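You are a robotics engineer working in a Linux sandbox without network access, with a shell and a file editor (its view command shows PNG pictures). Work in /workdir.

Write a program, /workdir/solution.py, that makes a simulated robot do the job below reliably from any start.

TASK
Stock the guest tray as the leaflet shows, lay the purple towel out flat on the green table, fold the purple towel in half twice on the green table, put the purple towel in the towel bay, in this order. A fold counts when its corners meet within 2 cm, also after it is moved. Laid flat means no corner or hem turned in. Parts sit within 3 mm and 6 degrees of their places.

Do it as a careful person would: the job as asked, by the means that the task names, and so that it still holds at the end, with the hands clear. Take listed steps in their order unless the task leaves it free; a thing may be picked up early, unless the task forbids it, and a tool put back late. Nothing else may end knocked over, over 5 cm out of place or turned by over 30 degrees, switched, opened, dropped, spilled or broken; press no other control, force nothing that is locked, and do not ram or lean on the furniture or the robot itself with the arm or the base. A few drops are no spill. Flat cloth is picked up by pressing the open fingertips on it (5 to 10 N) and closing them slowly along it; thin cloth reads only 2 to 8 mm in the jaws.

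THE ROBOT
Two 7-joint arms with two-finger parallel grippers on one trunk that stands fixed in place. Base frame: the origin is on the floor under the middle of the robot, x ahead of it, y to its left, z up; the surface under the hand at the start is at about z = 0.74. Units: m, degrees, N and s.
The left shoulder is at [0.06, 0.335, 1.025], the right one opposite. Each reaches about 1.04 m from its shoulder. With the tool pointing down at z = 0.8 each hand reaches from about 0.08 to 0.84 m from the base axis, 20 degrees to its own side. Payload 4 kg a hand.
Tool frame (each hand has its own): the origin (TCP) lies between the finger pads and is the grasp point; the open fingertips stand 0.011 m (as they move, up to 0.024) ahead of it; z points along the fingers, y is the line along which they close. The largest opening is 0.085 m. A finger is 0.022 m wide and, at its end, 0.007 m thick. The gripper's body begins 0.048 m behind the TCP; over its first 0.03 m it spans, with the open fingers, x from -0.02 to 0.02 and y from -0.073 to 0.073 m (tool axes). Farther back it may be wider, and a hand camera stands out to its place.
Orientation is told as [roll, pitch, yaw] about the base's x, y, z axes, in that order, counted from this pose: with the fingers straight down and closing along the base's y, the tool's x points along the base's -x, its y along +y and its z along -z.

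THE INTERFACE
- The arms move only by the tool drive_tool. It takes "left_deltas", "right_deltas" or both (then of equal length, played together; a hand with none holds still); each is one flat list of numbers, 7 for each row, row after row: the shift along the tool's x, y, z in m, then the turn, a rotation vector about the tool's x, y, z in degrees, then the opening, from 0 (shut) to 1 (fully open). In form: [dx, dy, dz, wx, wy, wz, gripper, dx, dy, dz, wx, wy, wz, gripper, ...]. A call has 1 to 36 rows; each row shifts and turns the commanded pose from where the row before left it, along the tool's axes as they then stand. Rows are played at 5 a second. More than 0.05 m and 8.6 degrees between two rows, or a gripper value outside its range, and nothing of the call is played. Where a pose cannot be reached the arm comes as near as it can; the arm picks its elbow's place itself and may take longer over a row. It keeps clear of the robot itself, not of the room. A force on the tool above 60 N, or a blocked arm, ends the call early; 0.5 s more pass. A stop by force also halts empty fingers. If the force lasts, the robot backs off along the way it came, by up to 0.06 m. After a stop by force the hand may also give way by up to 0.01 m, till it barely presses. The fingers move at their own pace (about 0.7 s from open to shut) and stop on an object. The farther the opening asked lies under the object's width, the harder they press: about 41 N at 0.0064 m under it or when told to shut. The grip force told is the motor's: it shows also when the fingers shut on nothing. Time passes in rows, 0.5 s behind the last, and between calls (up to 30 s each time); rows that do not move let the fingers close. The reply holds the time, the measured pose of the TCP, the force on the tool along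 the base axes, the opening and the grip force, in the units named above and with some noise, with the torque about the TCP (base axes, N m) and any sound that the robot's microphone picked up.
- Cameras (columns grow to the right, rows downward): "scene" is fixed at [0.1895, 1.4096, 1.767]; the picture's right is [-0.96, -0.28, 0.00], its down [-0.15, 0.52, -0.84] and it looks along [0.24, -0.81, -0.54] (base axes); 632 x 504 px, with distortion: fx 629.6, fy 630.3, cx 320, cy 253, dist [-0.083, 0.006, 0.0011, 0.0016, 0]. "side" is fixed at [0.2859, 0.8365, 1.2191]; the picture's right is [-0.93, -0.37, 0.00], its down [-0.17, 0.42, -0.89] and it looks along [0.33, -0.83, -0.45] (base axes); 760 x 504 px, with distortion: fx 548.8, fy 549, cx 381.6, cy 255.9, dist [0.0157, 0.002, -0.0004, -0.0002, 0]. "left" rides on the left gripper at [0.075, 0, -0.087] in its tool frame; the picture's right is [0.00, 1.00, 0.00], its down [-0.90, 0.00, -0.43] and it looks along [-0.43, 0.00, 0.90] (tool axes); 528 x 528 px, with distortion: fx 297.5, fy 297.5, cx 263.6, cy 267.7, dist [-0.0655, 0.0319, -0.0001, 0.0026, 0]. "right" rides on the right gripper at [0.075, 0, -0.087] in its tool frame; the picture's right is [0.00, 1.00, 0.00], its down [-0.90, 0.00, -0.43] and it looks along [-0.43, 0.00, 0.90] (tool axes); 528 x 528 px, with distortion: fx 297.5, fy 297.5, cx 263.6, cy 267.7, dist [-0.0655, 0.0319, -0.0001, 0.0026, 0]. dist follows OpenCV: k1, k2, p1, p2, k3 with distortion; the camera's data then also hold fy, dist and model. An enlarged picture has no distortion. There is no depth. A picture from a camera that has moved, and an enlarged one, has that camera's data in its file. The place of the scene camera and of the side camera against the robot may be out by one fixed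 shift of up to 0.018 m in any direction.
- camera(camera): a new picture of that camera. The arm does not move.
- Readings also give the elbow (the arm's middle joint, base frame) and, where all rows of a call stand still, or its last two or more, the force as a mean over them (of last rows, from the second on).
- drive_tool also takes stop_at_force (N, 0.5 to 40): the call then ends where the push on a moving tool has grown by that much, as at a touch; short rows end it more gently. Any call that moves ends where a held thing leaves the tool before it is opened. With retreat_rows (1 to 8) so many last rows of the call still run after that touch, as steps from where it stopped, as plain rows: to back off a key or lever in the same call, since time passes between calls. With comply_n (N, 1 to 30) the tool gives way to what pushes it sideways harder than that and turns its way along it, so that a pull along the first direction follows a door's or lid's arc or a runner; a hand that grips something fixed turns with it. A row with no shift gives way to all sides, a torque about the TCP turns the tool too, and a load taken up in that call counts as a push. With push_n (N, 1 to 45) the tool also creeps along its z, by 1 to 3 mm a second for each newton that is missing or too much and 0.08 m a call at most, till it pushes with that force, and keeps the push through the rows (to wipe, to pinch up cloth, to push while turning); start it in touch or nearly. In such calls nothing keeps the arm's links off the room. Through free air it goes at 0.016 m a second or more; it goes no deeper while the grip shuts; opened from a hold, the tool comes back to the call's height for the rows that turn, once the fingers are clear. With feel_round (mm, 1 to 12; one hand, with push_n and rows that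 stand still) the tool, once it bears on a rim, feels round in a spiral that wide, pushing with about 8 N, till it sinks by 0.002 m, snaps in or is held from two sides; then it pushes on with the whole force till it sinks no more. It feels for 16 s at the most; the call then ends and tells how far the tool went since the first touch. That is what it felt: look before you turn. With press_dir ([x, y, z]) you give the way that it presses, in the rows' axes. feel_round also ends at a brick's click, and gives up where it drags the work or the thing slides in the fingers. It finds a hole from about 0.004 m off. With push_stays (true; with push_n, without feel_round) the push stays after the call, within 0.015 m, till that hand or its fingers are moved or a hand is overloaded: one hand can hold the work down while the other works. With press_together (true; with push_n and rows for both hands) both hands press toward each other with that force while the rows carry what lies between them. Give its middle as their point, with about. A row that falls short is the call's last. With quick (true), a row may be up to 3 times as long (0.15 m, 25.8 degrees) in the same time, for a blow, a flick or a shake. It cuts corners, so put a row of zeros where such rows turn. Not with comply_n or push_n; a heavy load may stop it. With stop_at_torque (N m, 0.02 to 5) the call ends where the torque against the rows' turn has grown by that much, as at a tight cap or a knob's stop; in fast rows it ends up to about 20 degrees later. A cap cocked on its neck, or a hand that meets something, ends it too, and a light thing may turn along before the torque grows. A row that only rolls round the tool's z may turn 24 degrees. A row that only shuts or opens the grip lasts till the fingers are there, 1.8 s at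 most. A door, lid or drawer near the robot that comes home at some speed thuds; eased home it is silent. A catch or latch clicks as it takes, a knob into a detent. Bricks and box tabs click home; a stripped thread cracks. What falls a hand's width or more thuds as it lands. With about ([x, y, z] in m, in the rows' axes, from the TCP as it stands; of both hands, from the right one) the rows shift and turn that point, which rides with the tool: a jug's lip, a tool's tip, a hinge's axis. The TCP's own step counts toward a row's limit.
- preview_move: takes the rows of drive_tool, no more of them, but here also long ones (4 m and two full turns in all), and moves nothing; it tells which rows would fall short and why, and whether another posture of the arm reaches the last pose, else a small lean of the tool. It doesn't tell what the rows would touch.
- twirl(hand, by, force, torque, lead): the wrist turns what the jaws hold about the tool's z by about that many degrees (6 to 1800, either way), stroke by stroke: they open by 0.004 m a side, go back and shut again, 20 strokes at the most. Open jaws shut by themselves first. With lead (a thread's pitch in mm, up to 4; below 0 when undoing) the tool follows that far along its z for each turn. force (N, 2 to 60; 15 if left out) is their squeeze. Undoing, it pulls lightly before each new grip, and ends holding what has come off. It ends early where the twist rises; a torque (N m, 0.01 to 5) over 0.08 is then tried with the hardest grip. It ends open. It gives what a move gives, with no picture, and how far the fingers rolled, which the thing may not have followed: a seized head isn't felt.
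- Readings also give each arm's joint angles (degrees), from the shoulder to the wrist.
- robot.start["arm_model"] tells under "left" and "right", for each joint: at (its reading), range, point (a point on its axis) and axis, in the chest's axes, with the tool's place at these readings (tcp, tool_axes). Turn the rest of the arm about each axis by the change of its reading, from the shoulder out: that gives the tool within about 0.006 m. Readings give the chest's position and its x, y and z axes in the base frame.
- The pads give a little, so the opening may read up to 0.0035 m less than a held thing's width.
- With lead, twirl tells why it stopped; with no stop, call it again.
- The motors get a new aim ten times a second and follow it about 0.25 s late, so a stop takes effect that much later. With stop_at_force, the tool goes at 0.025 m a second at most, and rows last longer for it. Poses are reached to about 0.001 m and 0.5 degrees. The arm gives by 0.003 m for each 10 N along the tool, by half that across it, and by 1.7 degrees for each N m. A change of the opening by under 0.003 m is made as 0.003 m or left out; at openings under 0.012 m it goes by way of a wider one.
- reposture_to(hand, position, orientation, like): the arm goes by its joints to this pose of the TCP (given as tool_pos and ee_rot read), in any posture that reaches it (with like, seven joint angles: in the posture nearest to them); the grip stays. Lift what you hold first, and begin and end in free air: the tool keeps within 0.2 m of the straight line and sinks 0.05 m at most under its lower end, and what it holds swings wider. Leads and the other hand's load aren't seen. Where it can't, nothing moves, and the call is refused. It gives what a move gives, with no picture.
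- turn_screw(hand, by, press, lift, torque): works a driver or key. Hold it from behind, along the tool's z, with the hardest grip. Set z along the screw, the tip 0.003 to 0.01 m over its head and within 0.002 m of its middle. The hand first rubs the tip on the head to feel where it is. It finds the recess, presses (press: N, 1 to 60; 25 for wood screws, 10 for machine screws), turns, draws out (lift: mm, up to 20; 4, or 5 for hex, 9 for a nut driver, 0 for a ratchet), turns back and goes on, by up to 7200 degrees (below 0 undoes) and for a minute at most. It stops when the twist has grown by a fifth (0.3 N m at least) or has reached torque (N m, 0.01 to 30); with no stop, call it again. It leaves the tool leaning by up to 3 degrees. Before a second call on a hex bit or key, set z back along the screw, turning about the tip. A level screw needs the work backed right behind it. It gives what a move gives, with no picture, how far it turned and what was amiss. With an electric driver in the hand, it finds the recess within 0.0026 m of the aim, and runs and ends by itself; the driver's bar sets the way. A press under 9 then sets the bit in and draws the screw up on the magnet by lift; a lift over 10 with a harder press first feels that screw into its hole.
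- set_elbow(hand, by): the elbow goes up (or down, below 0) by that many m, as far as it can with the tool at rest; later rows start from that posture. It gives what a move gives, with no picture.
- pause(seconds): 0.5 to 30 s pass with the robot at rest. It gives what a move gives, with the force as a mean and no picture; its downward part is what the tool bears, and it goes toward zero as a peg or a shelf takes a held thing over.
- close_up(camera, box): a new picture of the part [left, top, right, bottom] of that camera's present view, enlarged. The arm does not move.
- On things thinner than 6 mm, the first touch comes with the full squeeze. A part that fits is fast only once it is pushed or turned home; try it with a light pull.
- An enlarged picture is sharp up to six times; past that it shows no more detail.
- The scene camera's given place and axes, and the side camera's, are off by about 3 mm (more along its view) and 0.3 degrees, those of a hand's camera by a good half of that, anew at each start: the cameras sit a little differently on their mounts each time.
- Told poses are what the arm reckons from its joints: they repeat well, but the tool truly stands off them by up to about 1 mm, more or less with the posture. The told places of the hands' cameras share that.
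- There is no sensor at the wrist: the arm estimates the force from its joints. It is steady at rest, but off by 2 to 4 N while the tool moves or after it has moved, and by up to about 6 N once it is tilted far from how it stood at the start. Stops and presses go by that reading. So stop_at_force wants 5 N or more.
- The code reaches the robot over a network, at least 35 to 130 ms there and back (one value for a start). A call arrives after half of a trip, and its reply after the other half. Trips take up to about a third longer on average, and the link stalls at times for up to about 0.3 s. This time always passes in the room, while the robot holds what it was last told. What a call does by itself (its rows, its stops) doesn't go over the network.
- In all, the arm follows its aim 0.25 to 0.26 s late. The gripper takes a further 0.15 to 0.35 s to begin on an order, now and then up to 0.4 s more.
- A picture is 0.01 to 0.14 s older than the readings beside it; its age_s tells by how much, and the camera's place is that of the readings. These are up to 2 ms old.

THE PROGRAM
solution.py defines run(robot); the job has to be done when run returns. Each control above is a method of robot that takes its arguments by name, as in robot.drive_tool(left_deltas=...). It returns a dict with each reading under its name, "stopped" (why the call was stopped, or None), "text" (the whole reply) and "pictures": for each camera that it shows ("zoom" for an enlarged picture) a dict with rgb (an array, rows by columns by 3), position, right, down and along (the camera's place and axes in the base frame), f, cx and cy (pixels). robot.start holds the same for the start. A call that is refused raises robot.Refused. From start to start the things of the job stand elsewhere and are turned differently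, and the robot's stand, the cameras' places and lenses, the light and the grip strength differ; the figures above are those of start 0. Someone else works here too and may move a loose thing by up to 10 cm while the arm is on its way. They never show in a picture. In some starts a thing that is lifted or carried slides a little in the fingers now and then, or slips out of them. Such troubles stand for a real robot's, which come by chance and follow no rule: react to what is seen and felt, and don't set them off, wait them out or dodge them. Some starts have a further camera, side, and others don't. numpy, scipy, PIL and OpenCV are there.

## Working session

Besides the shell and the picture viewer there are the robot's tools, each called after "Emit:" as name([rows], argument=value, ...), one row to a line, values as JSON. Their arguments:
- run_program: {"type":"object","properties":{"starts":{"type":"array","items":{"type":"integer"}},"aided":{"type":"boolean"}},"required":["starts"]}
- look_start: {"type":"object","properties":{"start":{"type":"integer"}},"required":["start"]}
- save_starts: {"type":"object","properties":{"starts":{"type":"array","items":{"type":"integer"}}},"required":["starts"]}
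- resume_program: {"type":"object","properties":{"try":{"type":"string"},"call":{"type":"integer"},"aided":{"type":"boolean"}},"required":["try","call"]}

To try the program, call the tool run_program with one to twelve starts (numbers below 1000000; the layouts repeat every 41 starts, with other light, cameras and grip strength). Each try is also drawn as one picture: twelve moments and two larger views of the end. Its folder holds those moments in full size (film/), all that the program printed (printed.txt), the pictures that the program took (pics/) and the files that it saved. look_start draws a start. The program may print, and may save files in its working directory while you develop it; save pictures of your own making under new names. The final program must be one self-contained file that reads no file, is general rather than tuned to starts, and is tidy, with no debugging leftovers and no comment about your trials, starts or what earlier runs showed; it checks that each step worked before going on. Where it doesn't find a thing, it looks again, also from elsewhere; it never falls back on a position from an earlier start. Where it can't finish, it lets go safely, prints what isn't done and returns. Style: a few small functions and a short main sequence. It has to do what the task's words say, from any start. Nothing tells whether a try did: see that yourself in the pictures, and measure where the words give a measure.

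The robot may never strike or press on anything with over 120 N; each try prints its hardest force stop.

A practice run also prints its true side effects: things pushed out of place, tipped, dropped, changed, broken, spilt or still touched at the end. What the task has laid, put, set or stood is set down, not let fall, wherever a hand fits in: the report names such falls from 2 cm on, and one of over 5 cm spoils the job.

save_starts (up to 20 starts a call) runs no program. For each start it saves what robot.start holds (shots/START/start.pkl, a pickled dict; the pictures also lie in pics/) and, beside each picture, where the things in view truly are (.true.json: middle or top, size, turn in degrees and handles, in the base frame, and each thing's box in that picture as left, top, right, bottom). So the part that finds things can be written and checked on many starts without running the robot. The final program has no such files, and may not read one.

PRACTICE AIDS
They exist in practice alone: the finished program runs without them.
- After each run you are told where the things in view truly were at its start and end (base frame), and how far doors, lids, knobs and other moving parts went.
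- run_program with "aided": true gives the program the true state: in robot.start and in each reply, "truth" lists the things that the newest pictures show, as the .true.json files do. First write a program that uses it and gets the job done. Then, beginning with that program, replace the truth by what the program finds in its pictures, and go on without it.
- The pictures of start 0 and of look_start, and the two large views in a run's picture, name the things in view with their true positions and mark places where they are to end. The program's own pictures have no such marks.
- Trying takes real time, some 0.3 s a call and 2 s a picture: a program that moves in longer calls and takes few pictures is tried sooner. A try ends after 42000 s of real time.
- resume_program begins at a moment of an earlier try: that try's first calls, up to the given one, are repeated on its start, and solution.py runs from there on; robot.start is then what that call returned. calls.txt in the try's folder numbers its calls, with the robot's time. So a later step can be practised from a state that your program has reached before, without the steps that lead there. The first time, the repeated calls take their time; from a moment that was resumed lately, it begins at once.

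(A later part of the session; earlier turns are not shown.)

```bash
cd /workdir && cat src/e_scene.py src/z_main.py src/y_dev.py
```

```text
# ---------------------------------------------------------------- the scene

@dataclass(eq=False)
class Thing:
    name: str
    shape: Shape
    frame: np.ndarray = None  # where it was last seen
    lost: bool = True

    @property
    def middle(self):
        return place(self.frame, self.shape.middle)

    def covers(self, points):
        """Whether points lie within its footprint."""
        if self.frame is None:
            return np.zeros(points.shape[:-1], bool)
        return (abs(place(inverse(self.frame), points)) < self.shape.size / 2)[..., :2].all(-1)


@dataclass(eq=False)
class Part(Thing):
    seat: tuple = None  # where it belongs, in the tray's frame (mm)
    rim: float = TRAY_TOP  # the height at which it enters its seat (mm)
    pinch: float = 0  # how high above its foot the fingertips end (mm)
    width: float = None  # what the jaws close on, if it is round (mm)
    seated: bool = False
    fell_at: np.ndarray = None  # where it slipped out of the fingers
    missed_at: tuple = ()  # where it seemed to be, but was not to be had

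    @property
    def depth(self):
        """How far it goes into its seat."""
        return (self.rim - self.seat[2]) / 1000

    def missed(self, why):
        """Note that it is not to be had where it seemed to be."""
        self.lost, self.missed_at = True, (*self.missed_at, self.middle)
        return Trouble(why)


def parts_in_order():
    """The leaflet's steps."""
    return [Part('cup', CUP, seat=(*CUP_HOLE, 14), pinch=52, width=56),
            Part('lid', LID, seat=(*CUP_HOLE, 83), rim=89, pinch=15.5, width=15),
            *[Part('toothbrush box', BOX, seat=(*slot, 5), pinch=126) for slot in BOX_SLOTS],
            Part('soap dish', DISH, seat=(*DISH_RECESS, 21), pinch=9),
            Part('soap', SOAP, seat=(*DISH_RECESS, 24), rim=39, pinch=16),
            Part('shampoo', BLUE_BOTTLE, seat=(*BOTTLE_HOLES[0], 5), pinch=50, width=30),
            Part('body wash', PINK_BOTTLE, seat=(*BOTTLE_HOLES[1], 5), pinch=50, width=30)]


def attitudes(shape):
    """(odds, rotations, height of the floor) for the ways in which a part may stand, lie or lean, likeliest first."""
    ways = [(1, [np.eye(3)]), (0.9, shape.sides), (0.75, [turn(X, 180)])]
    ways += [(0.75, [turn(axis, tilt) for axis in ((Y, X) if shape.symmetry else (Y,))]) for tilt in (35, 60, 120)]
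    floors = [(1, 0.005), (0.95, 0.025), (0.85, 0.015)]
    return sorted([(odds * less, tips, floor) for odds, tips in ways for less, floor in floors], key=by_score, reverse=True)


LOOKOUTS = [((0.41, 0.14), (0.41, -0.2)), ((0.61, 0.28), (0.63, -0.36)), ((0.45, 0.38), (0.48, -0.52))]
PARKING = {'left': (0.45, 0.38), 'right': (0.48, -0.52)}
TOUR_SHIFTS = [(0, 0), (0, -0.03), (0.02, -0.08), (-0.03, 0.07)]
LEVEL = (20, 20, 1, 0.2, 0.2, 5)
LOOSE = (10, 10, 4, 8, 8, 15)


class Scene:
    """What the hand cameras have shown of the table and the things on it."""

    def __init__(self, arms):
        self.arms = arms
        self.tray, self.board, self.leaflet = Thing('tray', TRAY), Thing('board', BOARD), Thing('leaflet', LEAFLET)
        self.parts = parts_in_order()
        self.holders = []
        self.mounts, self.balances = {}, {}
        self.table = self.bare = self.towel = np.zeros(GRID.shape[:2], bool)
        self.tours = 0

    def shoot(self, hand):
        picture = self.arms.call('camera', camera=hand.name)['pictures'][hand.name]
        hand.resume()
        return picture, hand.aim, min(hand.reading('width'), JAWS)

    def look(self, hand):
        return View(*self.shoot(hand), self.mounts[hand], self.balances[hand])

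    def lookout(self, hand, spot, height=1.1):
        """A pose from which the hand's camera looks out over the table."""
        point = np.array([*spot, height])
        return tool_pose(point, heading(point - hand.shoulder) + 30 * hand.side)

    def tour(self):
        """Pictures from all lookouts, taken from somewhat other places on each tour."""
        shift = TOUR_SHIFTS[self.tours % len(TOUR_SHIFTS)]
        self.tours += 1
        shots = {hand: [] for hand in self.arms.hands}
        for spots in LOOKOUTS:
            for hand, spot in sorted(zip(self.arms.hands, spots), key=lambda pair: pair[0].side * pair[0].aim[1, 3]):
                travel(self, hand, self.lookout(hand, np.add(spot, shift)), JAWS).play()
            for hand in self.arms.hands:
                shots[hand].append(self.shoot(hand))
        return shots

    def settle_in(self):
        """Take a known posture, calibrate both cameras and find everything."""
        for hand, spot in zip(self.arms.hands, LOOKOUTS[0]):
            hand.reposture(self.lookout(hand, spot))
        shots = self.tour()
        for hand, taken in shots.items():
            self.mounts[hand] = camera_mount(taken)
            table = np.median([View(*shot, self.mounts[hand]).table_colour() for shot in taken], axis=0)
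            self.balances[hand] = np.array([0.6, 0.75, 0.66]) / table
        self.survey(shots)
        self.holders = [Thing('holder', HOLDER, part.frame) for part in self.parts if part.shape is BOX and not part.lost]

    def survey(self, shots):
        """Find everything in the pictures of a tour."""
        views = [View(*shot, self.mounts[hand], self.balances[hand]) for hand in shots for shot in shots[hand]]
        self.map_table(views)
        for thing in (self.tray, self.board):
            self.update(thing, views)
        if self.leaflet.lost:
            self.find_leaflet(views)
        for part in sorted(self.parts, key=lambda part: part.lost):
            if part.seated:
                part.frame = pose(self.seat(part)[:3, 3], part.frame[:3, :3])
            else:
                self.update(part, views)

    def seat(self, part):
        return self.tray.frame @ pose(np.array(part.seat) / 1000)

    @property
    def bay(self):
        return self.tray.frame @ pose(np.array([*BAY, 5]) / 1000)

    def map_table(self, views):
        """Renew, where these views show it, the maps of the table top, its bare parts and the towel."""
        seen = np.any([view.sees(GRID) for view in views], axis=0)
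        green = overhead(views, [view.coloured(TABLE_COLOUR) for view in views], GRID) > 0.3
        purple = overhead(views, [view.coloured(TOWEL_COLOUR) for view in views], GRID + 0.01 * Z) > 0.4
        if not self.table.any():
            self.table = cv2.fillConvexPoly(np.uint8(self.table), cv2.convexHull(cv2.findNonZero(np.uint8(largest(green)))), 1) > 0
        self.bare = np.where(seen, green, self.bare) & self.table
        self.towel = largest(np.where(seen, purple, self.towel) & self.table)

    def find_leaflet(self, views):
        """Its foot is the longest edge of a large white patch that faces the robot."""
        white = overhead(views, [view.coloured(LEAFLET.colour) for view in views], GRID) > 0.5
        patch = largest(ndimage.binary_closing(white & self.table & (GRID[..., 0] > 0.55), iterations=2))
        if patch.sum() * CELL ** 2 > 0.01:
            corners = polygon(patch)
            sides = [(a, b) for a, b in zip(corners, np.roll(corners, -1, axis=0)) if abs(heading(b - a) + 90) < 40]
            for a, b in sorted(sides, key=lambda side: distance(*side))[-1:]:
                guess = pose((a + b) / 2, turn(Z, heading(b - a))) @ pose(Y * LEAFLET.size[1] / 2)
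                self.leaflet.frame, self.leaflet.lost = match(LEAFLET, [guess], views, 0.04, LEVEL)[1], False

    def others(self, part):
        """The parts that this one must not be taken for."""
        return [other for other in self.parts if other is not part and not other.lost and {other.shape, part.shape} != {DISH, SOAP}]

    def sightings(self, thing, views):
        """Matches for the tray or the board: first where it was, then farther off."""
        shape = thing.shape
        if thing.frame is None:
            yield max(search(shape, views, self.table, np.eye(3), TABLE, LEVEL, 3), key=by_score, default=(0, None))
        else:
            views = [view.without(part for part in self.parts if part.seated) for view in views]
            yield match(shape, [thing.frame], views, 0.01, LEVEL)
            yield match(shape, rocked(shape, thing.frame, np.outer(range(-45, 46, 5), Z)), views, 0.13, LEVEL)

    def whereabouts(self, part):
        """For each cell of the table, how readily the part is believed to be there (0 to 1)."""
        odds = ndimage.binary_dilation(self.table, iterations=3) & ~self.leaflet.covers(GRID)
        odds = odds & (np.minimum(*(away_from(hand.shoulder) for hand in self.arms.hands)) < 0.88)
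        if part.fell_at is not None:
            odds = odds * (0.75 + 0.25 / (1 + (away_from(part.fell_at) / 0.22) ** 4))
        for spot in part.missed_at:
            odds = odds * np.where(away_from(spot) < 0.03, 0.88, 1)
        return np.float32(odds)

    def find_part(self, part, views):
        """The best match for a part. Its score favours the place where the part was, and the likelier attitudes."""
        shape, others, zone = part.shape, self.others(part), self.whereabouts(part)
        shun = [other.middle for other in others]

        def weighed(score, frame):
            return frame is not None and score * on_grid(zone, place(frame, shape.middle)[None])[0], frame

        best = 0, None
        if not part.lost:
            score, frame = match(shape.lit(part.frame), [part.frame], views, 0.012, LOOSE, shun)
            best = score * (1.25 if score > 0.55 else 1), frame
        if shape is LID and part.fell_at is not None:
            score, frame = match(shape, [self.seat(part) @ pose(Z * rise) for rise in (0, 0.005)], views, 0.015, LOOSE)
            best = max(best, weighed(0.9 * score * (score > 0.62), frame), key=by_score)
        views = [view.without(others) for view in views]
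        for odds, tips, floor in attitudes(shape):
            if best[0] < min(SURE, 0.82 * odds):
                found = zip(*(search(shape, views, zone ** 4, tip, TABLE + floor, LOOSE, 8, shun) for tip in tips))
                score, frame = best_of(max((weighed(*each) for each in rivals), key=by_score) for rivals in found)
                best = max(best, (odds * score, frame), key=by_score)
        return best

    def update(self, thing, views):
        """Find a thing in these views. One that is out of their sight stays as it was known."""
        if thing.frame is not None and not thing.lost:
            points = place(thing.frame, thing.shape.points)
            if max(view.sees(points).mean() for view in views) < 0.7:
                return
        score, frame = self.find_part(thing, views) if isinstance(thing, Part) else best_of(self.sightings(thing, views))
        note('update', thing.name, round(score, 2), frame is not None and show(frame))  #dev
        thing.lost = score < LIKELY
        if not thing.lost:
            thing.frame = by_print(frame, views) if thing.shape is BOX and lies(frame) else frame


def largest(mask):
    labels, count = ndimage.label(ndimage.binary_opening(mask))
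    return labels == 1 + np.argmax(np.bincount(labels.ravel(), minlength=2)[1:])


def polygon(mask, tolerance=0.008):
    """The corners of the convex outline of a patch of the table's grid, counterclockwise."""
    hull = cv2.convexHull(np.float32(GRID[mask][:, :2]))
    return np.insert(np.float64(cv2.approxPolyDP(hull, tolerance, True)[:, 0]), 2, TABLE, axis=1)


# ---------------------------------------------------------------- the job

def free_hand(scene, hand):
    """Set down whatever the hand holds, and draw the open jaws back."""
    with suppress(Trouble):
        hand.resume()
        hand.arrive()
    for _ in range(2):
        if hand.holds() and isinstance(hand.load, Part):
            with suppress(Trouble):
                put_aside(scene, hand)
                hand.play()
    if hand.holds():
        hand.shift(Z * (TABLE - hand.aim[2, 3]), stride=0.004).play(stop_at_force=6)
    if hand.load:
        hand.load.frame, hand.load.lost, hand.load.fell_at = None, True, hand.aim[:3, 3]
        hand.load = None
    if hand.aim[2, 3] < 1:
        hand.grip(max(hand.reading('width') + PUT_ROOM, 0.025))
        hand.go(within_reach(hand, backed(hand.aim, 0.05)), stride=0.02).play()


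def free_hands(scene):
    for hand in scene.arms.hands:
        with suppress(Trouble):
            free_hand(scene, hand)


def persist(scene, attempts, step, *arguments):
    """Do a step; after trouble, free the hands, look at everything afresh and try again."""
    for attempt in range(attempts):
        try:
            if attempt:
                free_hands(scene)
                scene.survey(scene.tour())
                dump(scene)  #dev
            return step(scene, *arguments)
        except (Trouble, ValueError) as trouble:
            note('Trouble:', repr(trouble) if isinstance(trouble, Trouble) else traceback.format_exc())  #dev
            print(f'Trouble: {trouble}')
    raise Trouble('too many attempts')


def run(robot):
    scene = Scene(Arms(robot))
    watch(scene)  #dev
    steps = [(f'seat the {part.name}', 12, stock, part) for part in scene.parts]
    steps += [('lay the towel flat and fold it', 4, fold_toward), ('fold the towel again', 4, fold_across),
              ('put the towel in the bay', 4, stow)]
    if DEV['only']: steps = [step for step in steps if any(word in step[0] for word in DEV['only'])]  #dev
    steps = [(step[0], min(step[1], DEV['attempts']), *step[2:]) for step in steps]  #dev
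    try:
        scene.settle_in()
        dump(scene)  #dev
        while steps:
            persist(scene, *steps[0][1:])
            steps.pop(0)
    except (Trouble, ValueError) as trouble:
        print(f'Stopped ({trouble}). Not done: ' + '; '.join(step[0] for step in steps))
    free_hands(scene)
    for hand in scene.arms.hands:
        with suppress(Trouble):
            park(scene, hand)
    note('end')  #dev
import time, pickle, traceback  #dev
DEV = {'n': 0, 't0': time.time(), 'scene': None, 'last': {}}  #dev
def show(T):  #dev
    return '%s yaw %.1f tilt %.1f' % (np.round(T[:3, 3] * 1000, 1), heading(T[:3, 0]), angle_between(T[:3, 2], Z))  #dev
def note(*a):  #dev
    s = DEV['scene']  #dev
    if s: print('[%d %.0f %.0f]' % (DEV['n'], s.arms.latest['clock'], time.time() - DEV['t0']), *a, file=open('log.txt', 'a'), flush=True)  #dev
def watch(scene):  #dev
    DEV['rng'] = np.random.default_rng(int(abs(sum(scene.arms.latest['left_tool_pos'])) * 1e4)); DEV['scene'] = scene; call = scene.arms.call  #dev
    def spy(control, **k):  #dev
        DEV['n'] += 1; r = call(control, **k)  #dev
        if control == 'camera': DEV['shot'] = r['pictures'][k['camera']]  #dev
        for t in r.get('truth') or []:  #dev
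            if 'centre' in t:  #dev
                old = DEV['last'].setdefault(t['name'], []); held = [h.load.name for h in scene.arms.hands if h.load]  #dev
                if old and min(distance(o, t['centre']) for o in old) > 0.01 and not held and DEV['n'] > 3 and 'towel' not in t['name']: note('TRUTH moved', t['name'], t['centre'], t.get('yaw'), t.get('tilt'))  #dev
                old.append(t['centre'])  #dev
                if 'lid' in t['name'] and t.get('tilt', 0) > 100: DEV['flipped'] = True  #dev
        DEV['truth'] = r.get('truth') or DEV.get('truth'); DEV['all'] = (DEV.get('all', []) + [(DEV['n'], r.get('truth'))] * (control == 'camera'))[-6:]  #dev
        return r  #dev
    scene.arms.call = spy  #dev
def truly(scene, part, frame):  #dev
    m = place(frame, part.shape.middle); ts = [t for t in DEV.get('truth') or [] if 'centre' in t and 'size' in t and abs(t['size'][0] - part.shape.size[0]) < 0.0016 and abs(t['size'][2] - part.shape.size[2]) < 0.002]  #dev
    if not ts: return ''  #dev
    t = min(ts, key=lambda t: distance(m, t['centre'])); return 'TRUE err %s yaw %s tilt %s z %s' % (np.round((m - t['centre']) * 1000, 1), t['yaw'], t['tilt'], t['centre'][2])  #dev
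def keep(view, name, items):  #dev
    s = DEV['scene']  #dev
    pickle.dump(dict(truth=DEV.get('truth'), widths={h.name: h.reading('width') for h in s.arms.hands}, rgb=np.uint8(np.clip(view.rgb * 200, 0, 255)), position=view.position, matrix=view.matrix, free=np.packbits(view.free), items=[([k for k, v in globals().items() if v is a][0], b) for a, b in items], held={h.name: h.held for h in s.arms.hands}, tools={h.name: h.measured() for h in s.arms.hands}), open('v%03d_%s.pkl' % (DEV['n'], name.replace(' ', '')), 'wb'))  #dev
def rel(F, E, axes):  #dev
    return '%s r%s' % (np.round((F[:3, 3] - E[:3, 3]) @ axes * 1000, 1), np.round(rotvec(F[:3, :3] @ E[:3, :3].T) @ axes, 1))  #dev
def dump(scene):  #dev
    pickle.dump(dict(all=DEV.get('all'), latest={k: v for k, v in scene.arms.latest.items() if k != 'pictures'}, things=[(t.name, t.frame, t.lost, getattr(t, 'seated', None)) for t in [scene.tray, scene.board, scene.leaflet, *scene.parts]], holders=[t.frame for t in scene.holders], maps=[np.packbits(m > 0) for m in (scene.table, scene.bare, scene.towel)], mounts={h.name: m for h, m in scene.mounts.items()}, balances={h.name: m for h, m in scene.balances.items()}), open('s%03d.pkl' % DEV['n'], 'wb'))  #dev
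def tnote(tag, what=None, views=None):  #dev
    s = DEV['scene']  #dev
    if not s: return  #dev
    if DEV['film'] and not views and (DEV['film'] is True or tag in DEV['film']):  #dev
        p = s.arms.robot.start['pictures']; cam = 'side' if 'side' in p else 'scene'; p = p[cam]  #dev
        low = min(s.arms.hands, key=lambda h: h.aim[2, 3]).aim[:3, 3]; c = np.array([p['right'], p['down'], p['along']]) @ (low - (0, 0, 0.04) - p['position'])  #dev
        u, v, h = p['f'] * c[0] / c[2] + p['cx'], p['f'] * c[1] / c[2] + p['cy'], p['f'] * 0.15 / c[2]; H, W = p['rgb'].shape[:2]  #dev
        with suppress(Trouble): cv2.imwrite('t%03d_%s.jpg' % (DEV['n'], tag.replace(' ', '')), cv2.resize(s.arms.call('close_up', camera=cam, box=[int(max(0, u - 1.3 * h)), int(max(0, v - h)), int(min(W, u + 1.3 * h)), int(min(H, v + h))])['pictures']['zoom']['rgb'][..., 2::-1], (416, 320), interpolation=cv2.INTER_AREA))  #dev
    t = [t for t in DEV.get('truth') or [] if t['name'] == 'purple towel' and 'own_corners' in t]  #dev
    note('TOWEL', tag, *([np.int32(np.round(what.corners[:, :2] * 1000)).tolist(), np.int32(what.lengths * 1000), round(what.area, 4)] if views else [what or '']))  #dev
    if t: note('   true', np.int32(np.round(np.array(t[0]['own_corners']) * 1000)).tolist(), t[0]['lies_open'], t[0]['top_z'])  #dev
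    if views: pickle.dump(dict(true=t and t[0]['own_corners'], towel=GRID[s.towel].mean(0), views=[(np.uint8(np.clip(v.rgb * 200, 0, 255)), v.position, v.matrix, np.packbits(v.free)) for v in views]), open('w%03d.pkl' % DEV['n'], 'wb'))  #dev
    if views:  #dev
        c = what.middle; g = c + np.arange(0.2, -0.2, -0.001)[:, None, None] * X + np.arange(0.2, -0.2, -0.001)[:, None] * Y + 0.01 * Z  #dev
        im = np.uint8(np.clip(overhead(views, [v.rgb * v.free[..., None] for v in views], g[..., None, :].repeat(1, 2)[:, :, 0]) if 0 else sum(sample(v.rgb * v.free[..., None], v.project(g)) for v in views) / np.maximum(sum(v.sees(g) * 1.0 for v in views), 1)[..., None], 0, 1) * 255).copy()  #dev
        px = lambda q: (int(200 - (q[1] - c[1]) * 1000), int(200 - (q[0] - c[0]) * 1000))  #dev
        for q in what.corners: cv2.circle(im, px(q), 3, (255, 255, 0), 1)  #dev
        for q in (t[0]['own_corners'] if t else []): cv2.circle(im, px(q), 2, (255, 0, 0), -1)  #dev
        cv2.imwrite('t%03d_%s.jpg' % (DEV['n'], tag), im[..., ::-1])  #dev
def fault(part):  #dev
    if part.shape in (DISH, LID) and DEV['rng'].random() < DEV['faults'] and not DEV.get(part.name): DEV[part.name] = 1; note('INJECT fault', part.name); return True  #dev
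def inject(arms, options):  #dev
    for hand in arms.hands:  #dev
        if DEV.get('fresh') and isinstance(hand.load, Part) and hand.rows:  #dev
            DEV['fresh'] = False; k = int(DEV['rng'].integers(5, 15)); n = DEV.setdefault('slips ' + hand.load.name, [0])  #dev
            if DEV.get('flip') and hand.load.shape is LID and n[0] < 4 and not DEV.get('flipped') and len(hand.rows) > k + 1 and DEV['rng'].random() < 0.7:  #dev
                n[0] += 1; k = int(DEV['rng'].integers(4, len(hand.rows) - 1)); g = hand.rows[k][6]; rows = hand.rows[:k] + [[0, 0, -0.02, 0, 0, 0, g]] * 2 + [[0, 0, 0, 0, 8.5, 0, g]] * 9 + [[0, 0, 0, 0, 0, 0, 0.9]] * 4 + [[0, 0, 0, 0, -8.5, 0, 0.9]] * 9; hand.opening = 0.9 * JAWS  #dev
                for i in range(0, len(rows), 36): arms.call('drive_tool', **{hand.name + '_deltas': [float(v) for r in rows[i:i + 36] for v in r]})  #dev
                hand.resume(); note('INJECT flip', hand.name, 'row', k, show(hand.aim @ hand.held)); raise Trouble('injected slip')  #dev
            if DEV['rng'].random() < DEV['slips'] and len(hand.rows) > k + 1 and n[0] < 2:  #dev
                n[0] += 1; rows = hand.rows[:k] + [r[:6] + [min(1, r[6] + 0.15)] for r in hand.rows[k:k + 2]]; hand.opening = rows[-1][6] * JAWS  #dev
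                arms.call('drive_tool', **{hand.name + '_deltas': [float(v) for r in rows for v in r]}); hand.resume()  #dev
                note('INJECT slip', hand.load.name, 'row', k, show(hand.aim @ hand.held)); raise Trouble('injected slip')  #dev
def mm(a): return np.int32(np.round(np.array(a) * 1000)).tolist()  #dev
```

```bash
cd /workdir && cat src/f_planning.py
```

```text
# ---------------------------------------------------------------- planning

BACK_OFF = 0.065
PICK_ROOM, PUT_ROOM = 0.016, 0.009  # how much wider than a part the jaws open
APART = 0.21  # how far a working hand keeps from the parked one
LEANS = sorted(range(-165, 181, 15), key=abs)
RIGHTING = pose(0.023 * X, turn(Y, 60)) @ pose(-0.023 * X)  # a lid that is let go leaning like this tips onto its foot


@lru_cache(maxsize=None)
def hand_points(millimetres):
    """Points all over the gripper's surface at this opening."""
    points = []
    for low, high in hand_blocks(millimetres / 1000):
        spacing = 0.007 if high[2] > -0.02 else 0.014
        grid = np.array(list(itertools.product(*(np.linspace(a, b, 2 + int((b - a) / spacing)) for a, b in zip(low, high)))))
        points.append(grid[(np.isclose(grid, low) | np.isclose(grid, high)).any(1)])
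    return np.vstack(points)


def backed(tool, by=BACK_OFF):
    return tool @ pose(-Z * by)


def at_least(tool, height):
    return moved(tool, Z * max(0, height - tool[2, 3]))


class Obstacles:
    """Everything known to be in a hand's way, as boxes and upright cylinders."""

    def __init__(self, scene, but=None, towel=False):
        self.blocks = [(pose((0, 0, -0.5)), np.array([0.17, 0.6, 0.4]), 0)]  # the robot's own stand
        for thing in [scene.tray, scene.board, scene.leaflet, *scene.holders, *scene.parts]:
            if thing.frame is not None and thing is not but:
                for block in thing.shape.blocks or thing.shape.solids:
                    half = np.ptp(block, axis=0) / 2
                    self.add(thing.frame @ pose(block.min(0) + half), half, 0 if thing.shape.symmetry else half[0])
        if towel and scene.towel.any():
            middle, size, yaw = cv2.minAreaRect(np.float32(GRID[scene.towel][:, :2]))
            self.add(pose((*middle, TABLE), turn(Z, yaw)), np.array([size[0] / 2, size[1] / 2, 0.04]), 0.02)

    def add(self, frame, half, corner):
        self.blocks.append((inverse(frame), half, corner))

    def gaps(self, points):
        """How near the points come to the table and to each block."""
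        middle = (points.min(0) + points.max(0)) / 2
        radius = distance(points.max(0), middle)
        gaps = [points[:, 2].min() - TABLE]
        for into, half, corner in self.blocks:
            if np.linalg.norm(np.maximum(abs(place(into, middle)) - half, 0)) < radius + 0.03:
                x, y, z = (abs(place(into, points)) - half + (corner, corner, 0)).T
                side = np.hypot(np.maximum(x, 0), np.maximum(y, 0)) - corner
                gaps.append(np.hypot(np.maximum(side, 0), np.maximum(z, 0)).min())
        return np.array(gaps)


def routes(hand, goal):
    """The corners of ways to a pose: straight ones and then ones that swing aside, the lowest first."""
    aside = np.cross(Z, unit(flat(goal[:3, 3] - hand.aim[:3, 3])))
    for detour, height in itertools.product((0, 0.1, -0.1), np.arange(min(hand.aim[2, 3], goal[2, 3]), 1.16, 0.015)):
        over = at_least(goal, height)
        via = moved(over, detour * aside)
        if not detour or keeps_its_side(hand, via):
            yield [within_reach(hand, corner) for corner in (at_least(hand.aim, height), via, over, goal)]


def travel(scene, hand, goal, opening=None):
    """Queue a move to a pose, by the first route that passes everything."""
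    obstacles = Obstacles(scene, but=hand.load, towel=True)
    points = hand_points(round(1000 * max(hand.opening, opening or 0)))
    if hand.load:
        load = hand.load.shape
        points = np.vstack([points, place(hand.held, load.points[::3]), place(hand.held, (load.points[::3] + load.middle) / 2)])

    def gap(tool):
        return min(obstacles.gaps(place(tool, points)).min(), hand.posture(tool)[1] - 0.24)

    def passes(route, margin):
        start, yaw = hand.aim, hand.yaw
        for corner, need in zip(route, (min(margin, gap(start)) - 0.003, margin, margin, min(margin, gap(goal)) - 0.003)):
            way, yaw = hand.path(start, yaw, corner, 0.02)
            if any(gap(tool) < need for tool in way):
                return False
            start = corner
        return True

    clear = (route for margin in (0.018, 0.006) for route in routes(hand, goal) if passes(route, margin))
    route = next(clear, None) or [within_reach(hand, corner) for corner in (at_least(hand.aim, 1.15), at_least(goal, 1.15), goal)]
    if len(route) < 4 or not passes(route, 0.018) or not np.allclose(route[1], route[2]): note('ROUTE', hand.name, len(route), [mm(c[:3, 3]) for c in route], round(gap(hand.aim), 3), round(gap(goal), 3))  #dev
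    for corner in route:
        if not np.allclose(corner, hand.aim, atol=1e-5):
            hand.go(corner, opening, 0.025 if hand.load else 0.045).step(hand.aim)
    return hand


def within_reach(hand, tool):
    """The pose, drawn in toward the shoulder if the arm is too short for it."""
    while hand.posture(tool)[1] > 0.73:
        tool = moved(tool, 0.003 * unit(flat(hand.shoulder - backed(tool, WRIST_TO_TOOL)[:3, 3])))
    return tool


def keeps_its_side(hand, tool):
    ends = place(tool, [0 * Z, -WRIST_TO_TOOL * Z])
    return (hand.side * (ends[:, 1] - PARKING[hand.other.name][1])).min() > APART


def park(scene, hand):
    spot = scene.lookout(hand, PARKING[hand.name])
    if not np.allclose(hand.aim, spot, atol=0.02):
        travel(scene, hand, spot, JAWS)
    hand.arrive()


@dataclass
class Plan:
    """A way to move a part: the tool's pose in the part's frame, and the part's pose at the end."""
    cost: float
    hand: Hand
    grip: np.ndarray
    width: float
    goal: np.ndarray


def cheapest(plans):
    return min(plans, key=lambda plan: plan.cost, default=None)


def grips(part, lean):
    """(tool pose in the part's frame, width) for each direction in which the jaws can close on it."""
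    sine, cosine, middle = abs(np.sin(np.radians(lean))), np.cos(np.radians(lean)), part.shape.middle
    tips = middle + (Z * (part.pinch + 8 * sine) / 1000 - middle) * cosine
    for angle in range(0, 360, 90 if part.shape.symmetry else 15):
        width = part.width / 1000 if part.width else part.shape.size[1 - angle // 90 % 2]
        past_axis = (min(width, 0.056) - 0.015) / 4 * sine ** 2
        if part.shape is LID and abs(lean) > 60:  # by its rim instead of its knob
            tips, width, past_axis = 0.0075 * Z, LID.size[0], 0.008
        yield backed(pose(tips, turn(Z, angle) @ turn(Y, lean) @ DOWN), tip_ahead(width) - past_axis), width


def standing(shape, start, spot, step):
    """The poses in which a part that comes from this pose can be let go, so that it stands on a spot."""
    lean = RIGHTING if shape is LID and tilt_of(start) > 60 else np.eye(4)
    return [pose(spot, turn(Z, yaw)) @ lean for yaw in range(0, 360, step)]


def settled(shape, frame):
    """Where a part comes to rest that is let go in this pose."""
    return frame @ inverse(RIGHTING) if shape is LID and 45 < tilt_of(frame) < 75 else frame


class Planner:
    """Chooses how to take hold of one part, so that the hand is clear both there and at the goal."""

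    def __init__(self, scene, part):
        self.scene, self.part, self.costs = scene, part, {}
        self.obstacles = Obstacles(scene, but=part)

    def cost(self, hand, tool, width, room):
        key = hand, width, room, (np.round(tool, 3) + 0.0).tobytes()
        if key not in self.costs:
            self.costs[key] = np.inf
            if tool[2, 2] < -0.45 and keeps_its_side(hand, tool) and hand.reaches(tool) and hand.reaches(backed(tool)):
                opened = hand_points(round(1000 * min(width + room, JAWS)))
                points = [place(backed(tool, by), opened) for by in (0, 0.03, BACK_OFF)]
                gaps = self.obstacles.gaps(np.vstack(points + [place(tool, hand_points(round(1000 * width)))]))
                if gaps.min() > 0.0008:
                    _, span, _, _, winding = hand.posture(tool)
                    self.costs[key] = (2 * np.square(np.maximum(1 - gaps / 0.015, 0)).sum()
                                       + max(abs(winding) - 150, 0) / 30 + max(span - 0.69, 0) * 10)
        return self.costs[key]

    def viewing(self, tool, goal):
        """What it costs if the camera at this pose has a poor view of the seat and the tray."""
        camera, hole = place(tool, CAMERA_MOUNT) + Z * self.part.depth, goal[:3, 3] + Z * self.part.depth
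        hidden = self.obstacles.gaps(np.linspace(camera, hole, 30)[:-6]).min() < 0.009
        off_axis = angle_between(tool[:3, :3] @ CAMERA_AXIS, hole - camera)
        return (2.5 * hidden + max(off_axis - 20, 0) / 3
                + angle_between(flat(tool[:3, 0]), flat(self.scene.tray.middle - hole)) / 90)

    def plans(self, hand, start, goals, seating=False):
        """The possible plans to take the part from a pose to one of the goals."""
        found = []
        for lean in LEANS:
            if found and cheapest(found).cost < abs(lean) / 15 + 1.5:
                break
            for grip, width in grips(self.part, lean):
                pick = start @ grip
                if abs(pick[2, 1]) > 0.4 or np.isinf(self.cost(hand, pick, width, PICK_ROOM)):
                    continue
                yaw = hand.unwound(pick)
                cost = (self.cost(hand, pick, width, PICK_ROOM) + abs(lean) / 20 + abs(yaw - hand.yaw) / 500
                        + 2 * abs(pick[2, 1]) + max(angle_between(pick[:3, 2], -Z) - 45, 0) / 20)
                for goal in goals:
                    put = goal @ grip
                    total = cost + self.cost(hand, put, width, PUT_ROOM)
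                    if np.isfinite(total):
                        total += abs(hand.unwound(put) - yaw) / 400 + (self.viewing(put, goal) if seating else 0)
                        found.append(Plan(total, hand, grip, width, goal))
        return found

    def to_seat(self, start):
        """The best plan for the right hand to take the part from this pose to its seat, if any."""
        seat, shape = self.scene.seat(self.part), self.part.shape
        goals = [seat @ pose(rotation=turn(Z, spin)) for spin in range(0, 360, 360 if shape.label else shape.symmetry or 15)]
        return cheapest(self.plans(self.scene.arms.right, start, goals, seating=True))

    def to_relay(self):
        """The best plan to stand the part where the right hand can take it on from, if any."""
        shape = self.part.shape
        for spot, hand in itertools.product(relay_spots(self.scene, self.part), self.scene.arms.hands):
            goals = standing(shape, self.part.frame, spot, 15)
            plans = self.plans(hand, self.part.frame, goals)
            best = [cheapest(plan for plan in plans if plan.goal is goal) for goal in goals]
            best = sorted(filter(None, best), key=lambda plan: plan.cost)[:24 if shape.label else 12 if shape.symmetry else 1]
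            options = [(plan.cost + onward.cost, plan) for plan in best if (onward := self.to_seat(settled(shape, plan.goal)))]
            if options:
                return min(options, key=by_score)[1]
        return None

    def to_turn_over(self):
        """The best plan to lay an awkward part down on its side, turned so that it can be stood up, if any."""
        hands, shape = self.scene.arms.hands, self.part.shape
        for spot in relay_spots(self.scene, self.part):
            upright = standing(shape, pose(spot, shape.sides[0]), spot, 45)
            options = []
            for yaw, tip in itertools.product(range(0, 360, 30), shape.sides):
                goals = [resting(shape, turn(Z, yaw) @ tip @ turn(Z, roll), spot, TABLE)
                         for roll in range(0, 360, 180 if shape.symmetry else 30)]
                there = cheapest(plan for hand in hands for plan in self.plans(hand, self.part.frame, goals))
                onward = there and cheapest(plan for hand in hands for plan in self.plans(hand, there.goal, upright))
                options += [(there.cost + onward.cost, there)] if onward else []
            if options:
                return min(options, key=by_score)[1]
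        return None


def relay_spots(scene, part):
    """Bare spots of the table that both hands reach, the roomiest first."""
    on_table = place(part.frame, part.shape.points)[:, 2].min() < TABLE + 0.003
    bare = scene.bare | (away_from(part.middle) < 0.04) & scene.table & ~scene.towel & on_table
    bare &= ~scene.tray.covers(GRID) & ~scene.board.covers(GRID)
    for other in scene.parts:
        if other is not part and other.frame is not None:
            bare &= away_from(other.middle) > 0.04
    room = ndimage.distance_transform_edt(ndimage.binary_closing(bare, iterations=2)) * CELL
    worth = np.minimum(room, 0.055) + 0.3 * np.minimum(ndimage.distance_transform_edt(scene.table) * CELL, 0.15)
    worth -= 0.04 * abs(GRID[..., 1] - (scene.tray.middle[1] + 0.42)) + 0.1 * np.maximum(GRID[..., 0] - 0.5, 0)
    for hand in scene.arms.hands:
        worth -= np.maximum(away_from(hand.shoulder) - 0.66, 0) + np.maximum(0.33 - away_from(hand.shoulder), 0)
    worth[(room < 0.035) | (GRID[..., 1] > PARKING['left'][1] - APART - 0.02)] = -1
    for _ in range(3):
        spot = GRID[np.unravel_index(worth.argmax(), worth.shape)]
        if worth.max() > -1:
            yield spot
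        worth[away_from(spot) < 0.06] = -1
```

```bash
cd /workdir && cat src/g_parts.py
```

```text
# ---------------------------------------------------------------- stocking the tray

NUDGES = np.array([(0, 0, 0), (0, 0, 0), (1, 0, 0), (0, 1, 0), (-1, 0, 0), (0, -1, 0), (1, -1, 0), (-1, 1, 0), (1, 1, 0), (-1, -1, 0)]) * 0.0007
CORNER_FIRST = [(-3, 4, 12), (-3, -2, 12), (3, -2.5, 12), (3, -5, 11), (2, -8, 6), (0, -11, 0)]  # outward, up (mm), lean


def tidied(part, frame):
    """A fitted pose made exact where the part plainly stands level. A round part keeps its spin, or is given one."""
    rotation = frame[:3, :3]
    if not part.shape.symmetry and 45 < tilt_of(frame) < 160:
        rotation = turn(Z, heading(rotation[:, 2])) @ turn(Y, tilt_of(frame))
    elif not part.shape.symmetry:
        rotation = turn(swing(part.frame[:3, 2], rotation[:, 2])) @ part.frame[:3, :3]
    if tilt_of(frame) < 3:
        rotation = turn(swing(rotation[:, 2], Z)) @ rotation
    return pose(place(frame, part.shape.middle), rotation) @ pose(-part.shape.middle)


def hollowness(shape, frame, view):
    """Above zero if the view shows a rim where the shape has one, below if it shows a closed face there."""
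    points, normals, on_rim = outline(shape, frame, view)
    seen = on_rim & view.sees(points)
    return nearest_edges(view, view.project(points[seen]), normals[seen], seen[seen], 2)[1].mean() - 0.23 if seen.any() else 0


def either_way_up(scene, part, view):
    """The fit of the part near where it was, end for end if that matches better."""
    shape, fits = part.shape.bare(), []
    ends = (0,) if part.shape in (BOX, SOAP) else (0, 180)
    for guess, end in zip(rocked(shape, part.frame, np.outer(ends, part.frame[:3, 1])), ends):
        yawed = rocked(shape, guess, np.outer((0, -12, 12, -24, 24) if tilt_of(part.frame) > 45 else (0,), Z))
        score, frame = match(shape, yawed, [view], 0.012, LOOSE, [other.middle for other in scene.others(part)])
        fits.append((score + hollowness(shape, frame, view) - 0.03 * bool(end), score, frame))
    note('close', part.name, [np.round(f[:2], 2).tolist() for f in fits], show(max(fits, key=by_score)[2]))  #dev
    return max(fits, key=by_score)[1:]


def close_look(scene, hand, part, tool, opening):
    """Hover at a pose and fit the part from there. One that rests on the table or board is fitted as just that."""
    park(scene, hand.other)
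    travel(scene, hand, tool, min(opening, JAWS)).arrive()
    view, shape = scene.look(hand), part.shape.bare()
    score, frame = either_way_up(scene, part, view)
    middle = place(frame, shape.middle)
    floor = TABLE + (BOARD.size[2] if scene.board.covers(middle) else 0)
    rolls = (0, 90) if shape.symmetry and lies(frame) else (0,)
    levels = [resting(shape, levelled(frame[:3, :3] @ turn(Z, roll)), middle, floor) for roll in rolls]
    level_score, level = match(shape, levels, [view], 0.008, (5, 5, 0.1, 0.1, 0.1, 10))
    note('  level', round(level_score, 2), show(level), truly(scene, part, level))  #dev
    if level_score > score - 0.06:
        score, frame = level_score, level
    keep(view, part.name + '_close', [(part.shape, frame)])  #dev
    if score < (SURE if shape.label else 0.5):
        raise part.missed(f'the {part.name} is no longer where it was')
    part.frame = tidied(part, frame)
    return view


def find_label(scene, hand, part):
    """Look at a standing bottle from one side after another; tells whether its label has been seen."""
    misfit = np.zeros(360)
    for _ in range(4):
        planner = Planner(scene, part)
        tools = [part.frame @ grip for grip, width in grips(part, 0)
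                 if np.isfinite(planner.cost(hand, part.frame @ grip, width, PICK_ROOM))]
        if not tools:
            break
        tool = min(tools, key=lambda tool: abs(angle_between(tool[:3, 0], -part.frame[:3, 1]) - 35))
        view = close_look(scene, hand, part, backed(tool), part.shape.size[0] + PICK_ROOM)
        if tilt_of(part.frame) > 1:
            break
        misfit += label_misfit(part.shape, part.frame[:3, 3], view)
        part.frame = pose(part.frame[:3, 3], turn(Z, misfit.argmin()))
        note('label', show(part.frame), truly(scene, part, part.frame))  #dev
        if angle_between(flat(view.position - part.middle), -part.frame[:3, 1]) < 80:
            return True
    return False


def squeeze(hand, part, width):
    """Close on a part no harder than it takes: a toothbrush box would be crushed by jaws that shut."""
    hand.grip(width - (0.0045 if part.shape is BOX else 0.0028))
    if hand.reading('grip_force') < 9:
        hand.grip(hand.opening - 0.0032)
    if abs(hand.reading('width') - width) > 0.004 or not hand.holds():
        raise Trouble(f'the fingers missed the {part.name}')


def pick(scene, part, plan, replan):
    """Hover over the part, look again, take hold of it and queue the lift."""
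    hand = plan.hand
    for _ in range(3):
        hover = backed(part.frame @ plan.grip)
        expected = part.frame
        close_look(scene, hand, part, hover, plan.width + PICK_ROOM)
        if angle_between(expected[:3, 2], part.frame[:3, 2]) > 45:
            raise Trouble(f'the {part.name} lies the other way round')
        if np.isinf(Planner(scene, part).cost(hand, part.frame @ plan.grip, plan.width, PICK_ROOM)):
            plan = replan()
        if plan is None or plan.hand is not hand:
            raise Trouble(f'the {part.name} lies otherwise than it seemed')
        error = inverse(hover) @ backed(part.frame @ plan.grip)
        if np.linalg.norm(error[:3, 3]) < 0.03 and np.linalg.norm(rotvec(error[:3, :3])) < 25:
            break
    grasp = part.frame @ plan.grip
    hand.go(backed(grasp, BACK_OFF - 0.015), min(plan.width + PICK_ROOM, JAWS), 0.015).play()
    if hand.go(grasp, stride=0.005).play(stop_at_force=10):
        raise Trouble(f'the fingers met something over the {part.name}')
    squeeze(hand.go(grasp), part, plan.width)
    note('grip', part.name, plan.width, hand.reading('width'), hand.reading('grip_force'), rel(hand.measured(), grasp, grasp[:3, :3]), hand.reading('joint angles'))  #dev
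    error = inverse(hand.aim) @ grasp  # the jaws make up for the rest of the arm's error
    hand.load, hand.held = part, pose(error[:3, 3] * (1, 0, 1), turn(Y, rotvec(error[:3, :3])[1])) @ inverse(plan.grip)
    part.seated, part.fell_at, part.missed_at = False, None, ()
    DEV['fresh'] = True  #dev
    hand.shift(0.024 * (part.frame[:3, 2] if tilt_of(part.frame) < 20 else Z), stride=0.012)
    return plan


def look_in_hand(hand, view):
    """Find how the held part sits in the jaws: where it was, unless it has clearly slid. Tells whether it was found."""
    tool, shape = hand.aim, hand.load.shape.bare()
    axes, expected = tool[:3, :3], tool @ hand.held
    score, frame = match(shape, [expected], [view], 0.002, (2, 0.6, 0.05, 0.4, 0.4, 0.3), axes=axes)
    slid = [moved(tool @ pose(rotation=turn(Y, angle)) @ hand.held, -Z * drop)
            for angle in range(-15, 16, 3) for drop in np.arange(0, 0.013, 0.002)]
    slid_score, slid_frame = match(shape, slid, [view], 0.003, (2, 0.6, 2, 0.5, 3, 0.5), axes=axes)
    note('in hand', hand.load.name, round(score, 2), rel(frame, expected, axes), '| slid', round(slid_score, 2), rel(slid_frame, expected, axes))  #dev
    note('   exp', truly(None, hand.load, expected), 'fit', truly(None, hand.load, frame)[9:27], 'slid', truly(None, hand.load, slid_frame)[9:27])  #dev
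    if slid_score > score + 0.08 + 0.008 * angle_between(slid_frame[:3, 2], frame[:3, 2]):
        note('SLID')  #dev
        score, frame = slid_score, slid_frame
    if score > 0.35:
        hand.held = inverse(tool) @ frame
    hand.load.frame = tool @ hand.held
    return score > 0.35


def lower(hand, goal, force=7, beyond=0.008):
    """Go down until the held part bears on something; tells how far above the goal it ended."""
    hand.go(moved(goal, -beyond * Z), stride=0.002).play(stop_at_force=force)
    return ((hand.aim - goal) @ hand.held)[2, 3]


def release(hand):
    """Open the jaws a little and queue the way back."""
    hand.load.frame = hand.aim @ hand.held
    hand.load = None
    hand.grip(hand.reading('width') + PUT_ROOM)
    hand.go(backed(hand.aim), stride=0.022)


def set_down(scene, hand, goal):
    """Carry the held part to a pose on the table and leave it there."""
    part = hand.load
    travel(scene, hand, moved(goal @ inverse(hand.held), 0.022 * Z)).arrive()
    view = scene.look(hand)
    keep(view, part.name + '_relay', [(part.shape, hand.aim @ hand.held)])  #dev
    look_in_hand(hand, view)
    tool = goal @ inverse(hand.held)
    hand.go(moved(tool, 0.008 * Z), stride=0.007).play()
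    above = lower(hand, tool, beyond=tool[2, 3] - TABLE)
    note('set down', round(above * 1000, 1), hand.reading('force'))  #dev
    if above > 0.01:
        raise Trouble(f'something is in the way of the {part.name}')
    release(hand)
    part.frame = settled(part.shape, goal)


def put_aside(scene, hand):
    """Set the held part down on a free spot of the table, upright if the grip allows it."""
    part, grip = hand.load, inverse(hand.held)
    planner = Planner(scene, part)
    for tip, spot in itertools.product([np.eye(3), levelled((hand.aim @ hand.held)[:3, :3])], relay_spots(scene, part)):
        goals = [resting(part.shape, turn(Z, yaw) @ tip, spot, TABLE) for yaw in range(0, 360, 15)]
        costs = [planner.cost(hand, goal @ grip, hand.reading('width'), PUT_ROOM) + abs(hand.unwound(goal @ grip) - hand.yaw) / 400
                 for goal in goals]
        if np.isfinite(min(costs)):
            return set_down(scene, hand.shift(0.025 * Z, stride=0.012), goals[np.argmin(costs)])


def sight_tray(scene, view, spot):
    """Fit the tray anew, so that a spot on its top (mm) is just where this view shows it."""
    rest = view.without(part for part in scene.parts if part.seated or part is scene.arms.right.load)
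    score, frame = match(TRAY, [scene.tray.frame], [rest], 0.01, (5, 5, 0.5, 0.1, 0.1, 2))
    note('tray', round(score, 2), show(frame), 'moved', mm(10 * (frame - scene.tray.frame)[:2, 3]))  #dev
    if score < 0.36 + 20 * distance(frame[:3, 3], scene.tray.frame[:3, 3]):
        raise Trouble('the tray is no longer where it was')
    spot = np.array([*spot, TRAY_TOP]) / 1000
    seen = view.on_level(view.project(place(frame, spot)), TABLE + spot[2])
    scene.tray.frame = pose(seen, turn(Z, heading(frame[:3, 0]))) @ pose(-spot)


def sight_seat(scene, hand):
    """Fit the held part and the tray in one picture, so that they share the camera's errors."""
    view = scene.look(hand)
    found = look_in_hand(hand, view.without(part for part in scene.parts if part.seated and part.shape is hand.load.shape))
    keep(view, hand.load.name + '_seat', [(hand.load.shape, hand.load.frame), (TRAY, scene.tray.frame)])  #dev
    if not found:
        raise Trouble(f'the {hand.load.name} has shifted in the fingers')
    sight_tray(scene, view, hand.load.seat[:2])


def corner_first(scene, hand, home, attempt):
    """Lean a box over its slot, and queue the rest: a corner dips in, slides into the slot's corner, and the box is righted."""
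    part, planner = hand.load, Planner(scene, hand.load)
    ways = []
    for side in (X + Y, X - Y, Y - X, -X - Y):
        corner, mouth = side * part.shape.size / 2, home @ hand.held @ pose(Z * part.depth)
        way = [mouth @ pose(corner + (side * out + Z * up) / 1000, turn(np.cross(Z, side), lean)) @ pose(-corner) @ inverse(hand.held)
               for out, up, lean in CORNER_FIRST]
        ways.append((planner.cost(hand, way[2], hand.reading('width'), 0), way))
    ways = [way for cost, way in sorted(ways, key=by_score) if np.isfinite(cost)] or [[moved(home, Z * (part.depth + 0.003))]]
    note('   corners', len(ways), len(ways[0]))  #dev
    first, *rest = ways[attempt % len(ways)]
    hand.go(first, stride=0.012).play()
    for tool in rest:
        hand.go(tool, stride=0.01)


def seat(scene, hand, spin):
    """Lower the held part into its seat in small steps; where it catches on the rim, look and try again."""
    part = hand.load

    def over(height, nudge=(0, 0, 0)):
        foot = moved(scene.seat(part) @ spin, Z * (part.depth + height) + flat(hand.aim[:3, :3] @ nudge))
        return foot @ inverse(hand.held)

    planned = over(-part.depth)
    travel(scene, hand, over(0.018)).arrive()
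    sight_seat(scene, hand)
    for attempt, nudge in enumerate(NUDGES):
        home = over(-part.depth)
        turned = angle_between(home[:3, 2], planned[:3, 2]) > 4
        if turned and np.isinf(Planner(scene, part).cost(hand, home, hand.reading('width'), PUT_ROOM)):
            raise Trouble(f'the {part.name} has turned in the fingers')
        hand.go(over(0.008), stride=0.006).play()
        sight_seat(scene, hand)
        home = over(-part.depth, nudge)
        if part.shape is BOX:
            corner_first(scene, hand, home, attempt)
        else:
            for height in (0.005, 0.003):
                hand.go(over(height, nudge)).play()
            hand.go(over(0.0015, nudge))
        if fault(part): lower(hand.go(over(0.0015, np.array([0.003, 0, 0]) * DEV['rng'].choice((1, -1)))), over(-part.depth), 9); return release(hand)  #dev
        above = lower(hand, home)
        note('lowered', part.name, round(above * 1000, 1), rel(hand.aim @ hand.held, home @ hand.held, hand.aim[:3, :3]), hand.reading('force'), hand.reading('joint angles'))  #dev
        if 0.0015 < above < 0.7 * part.depth:
            above = lower(hand, home, 11)
            note('  again', round(above * 1000, 1))  #dev
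        if above < -0.0065:
            raise Trouble(f'there is nothing under the {part.name}')
        if above < 0.45 * part.depth:
            return release(hand)
        if above > 0.7 * part.depth and part.shape is not BOX:
            hand.held = inverse(hand.aim) @ moved(hand.aim @ hand.held, Z * (part.depth - above))
        hand.shift(Z * max(0.004, part.depth - above), stride=0.004)
    raise Trouble(f'the {part.name} would not go into its seat')


def check_seated(scene, hand, part):
    """Look from two places whether the part is in its seat, and not perched on the rim or cocked."""
    views, sideways = [scene.look(hand)], hand.aim[:3, 1]
    toward_shoulder = np.sign(sideways @ (hand.shoulder - hand.aim[:3, 3]))
    travel(scene, hand, within_reach(hand, moved(hand.aim, 0.07 * toward_shoulder * sideways + 0.04 * Z))).play()
    views.append(scene.look(hand))
    home = pose(scene.seat(part)[:3, 3], levelled(part.frame[:3, :3]))
    deep = part.depth > 0.01
    shape, cocked = part.shape.bare(above=part.depth * deep), 1 if deep else 4
    score, frame = match(shape, [home], views, 0.003, (2, 2, 0.5, 0.5, 0.5, 3))
    perched = [moved(home, Z * part.depth * share) for share in ((0, 1) if deep else (0, 0.5, 1))]
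    rival = match(shape, perched, views, 0.005, (3, 3, 2, cocked, cocked, 3))
    note('check seated/free', round(score, 2), round(rival[0], 2))  #dev
    if rival[0] > score + 0.06:
        score, frame = rival
    off = place(frame, shape.middle) - place(home, shape.middle)
    note('check', part.name, round(score, 2), mm(off * 10), round(tilt_of(frame), 1), truly(scene, part, frame))  #dev
    for k, view in enumerate(views): keep(view, part.name + '_check%d' % k, [(part.shape, home)])  #dev
    part.seated = score > LIKELY and tilt_of(frame) < 4.5 and np.linalg.norm(flat(off)) < 0.004 and off[2] < 0.4 * part.depth
    part.frame = home if part.seated else frame
    if not part.seated:
        raise Trouble(f'the {part.name} does not sit in its place')


def relay_plan(scene, part):
    planner = Planner(scene, part)
    return planner.to_relay() or (planner.to_turn_over() if tilt_of(part.frame) > 45 else None)


def relay(scene, part):
    """Stand a part where the right hand can take it on from, or lay it so that it can be stood up, or clear a neighbour away."""
    near = [other for other in scene.others(part) if not other.seated and distance(other.middle, part.middle) < 0.12]
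    for each in [part] + sorted(near, key=lambda other: distance(other.middle, part.middle)):
        if plan := relay_plan(scene, each):
            note('relay', each.name, plan.hand.name, round(plan.cost, 2), show(plan.goal), 'grip', show(plan.grip))  #dev
            plan = pick(scene, each, plan, lambda: relay_plan(scene, each))
            return set_down(scene, plan.hand, plan.goal)
    raise part.missed(f'neither hand can get at the {part.name}')


def seating_plan(scene, part):
    """How the right hand can take the part to its seat from where it stands, if it can."""
    part.frame = tidied(part, part.frame)
    if tilt_of(part.frame) > 1 or part.shape.label and not find_label(scene, scene.arms.right, part):
        return None
    return Planner(scene, part).to_seat(part.frame)


def stock(scene, part):
    """Bring one part to its seat: by way of a relay spot, unless the right hand can take it as it stands."""
    for thing in (scene.tray, part):
        if thing.lost:
            raise Trouble(f'the {thing.name} is not to be seen')
    for _ in range(5):
        if plan := seating_plan(scene, part):
            break
        relay(scene, part)
    else:
        raise Trouble(f'the {part.name} could not be stood up')
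    note('seat', part.name, round(plan.cost, 2), 'grip', show(plan.grip))  #dev
    plan = pick(scene, part, plan, lambda: Planner(scene, part).to_seat(part.frame))
    seat(scene, plan.hand, pose(rotation=scene.seat(part)[:3, :3].T @ plan.goal[:3, :3]))
    plan.hand.play()
    check_seated(scene, plan.hand, part)
```

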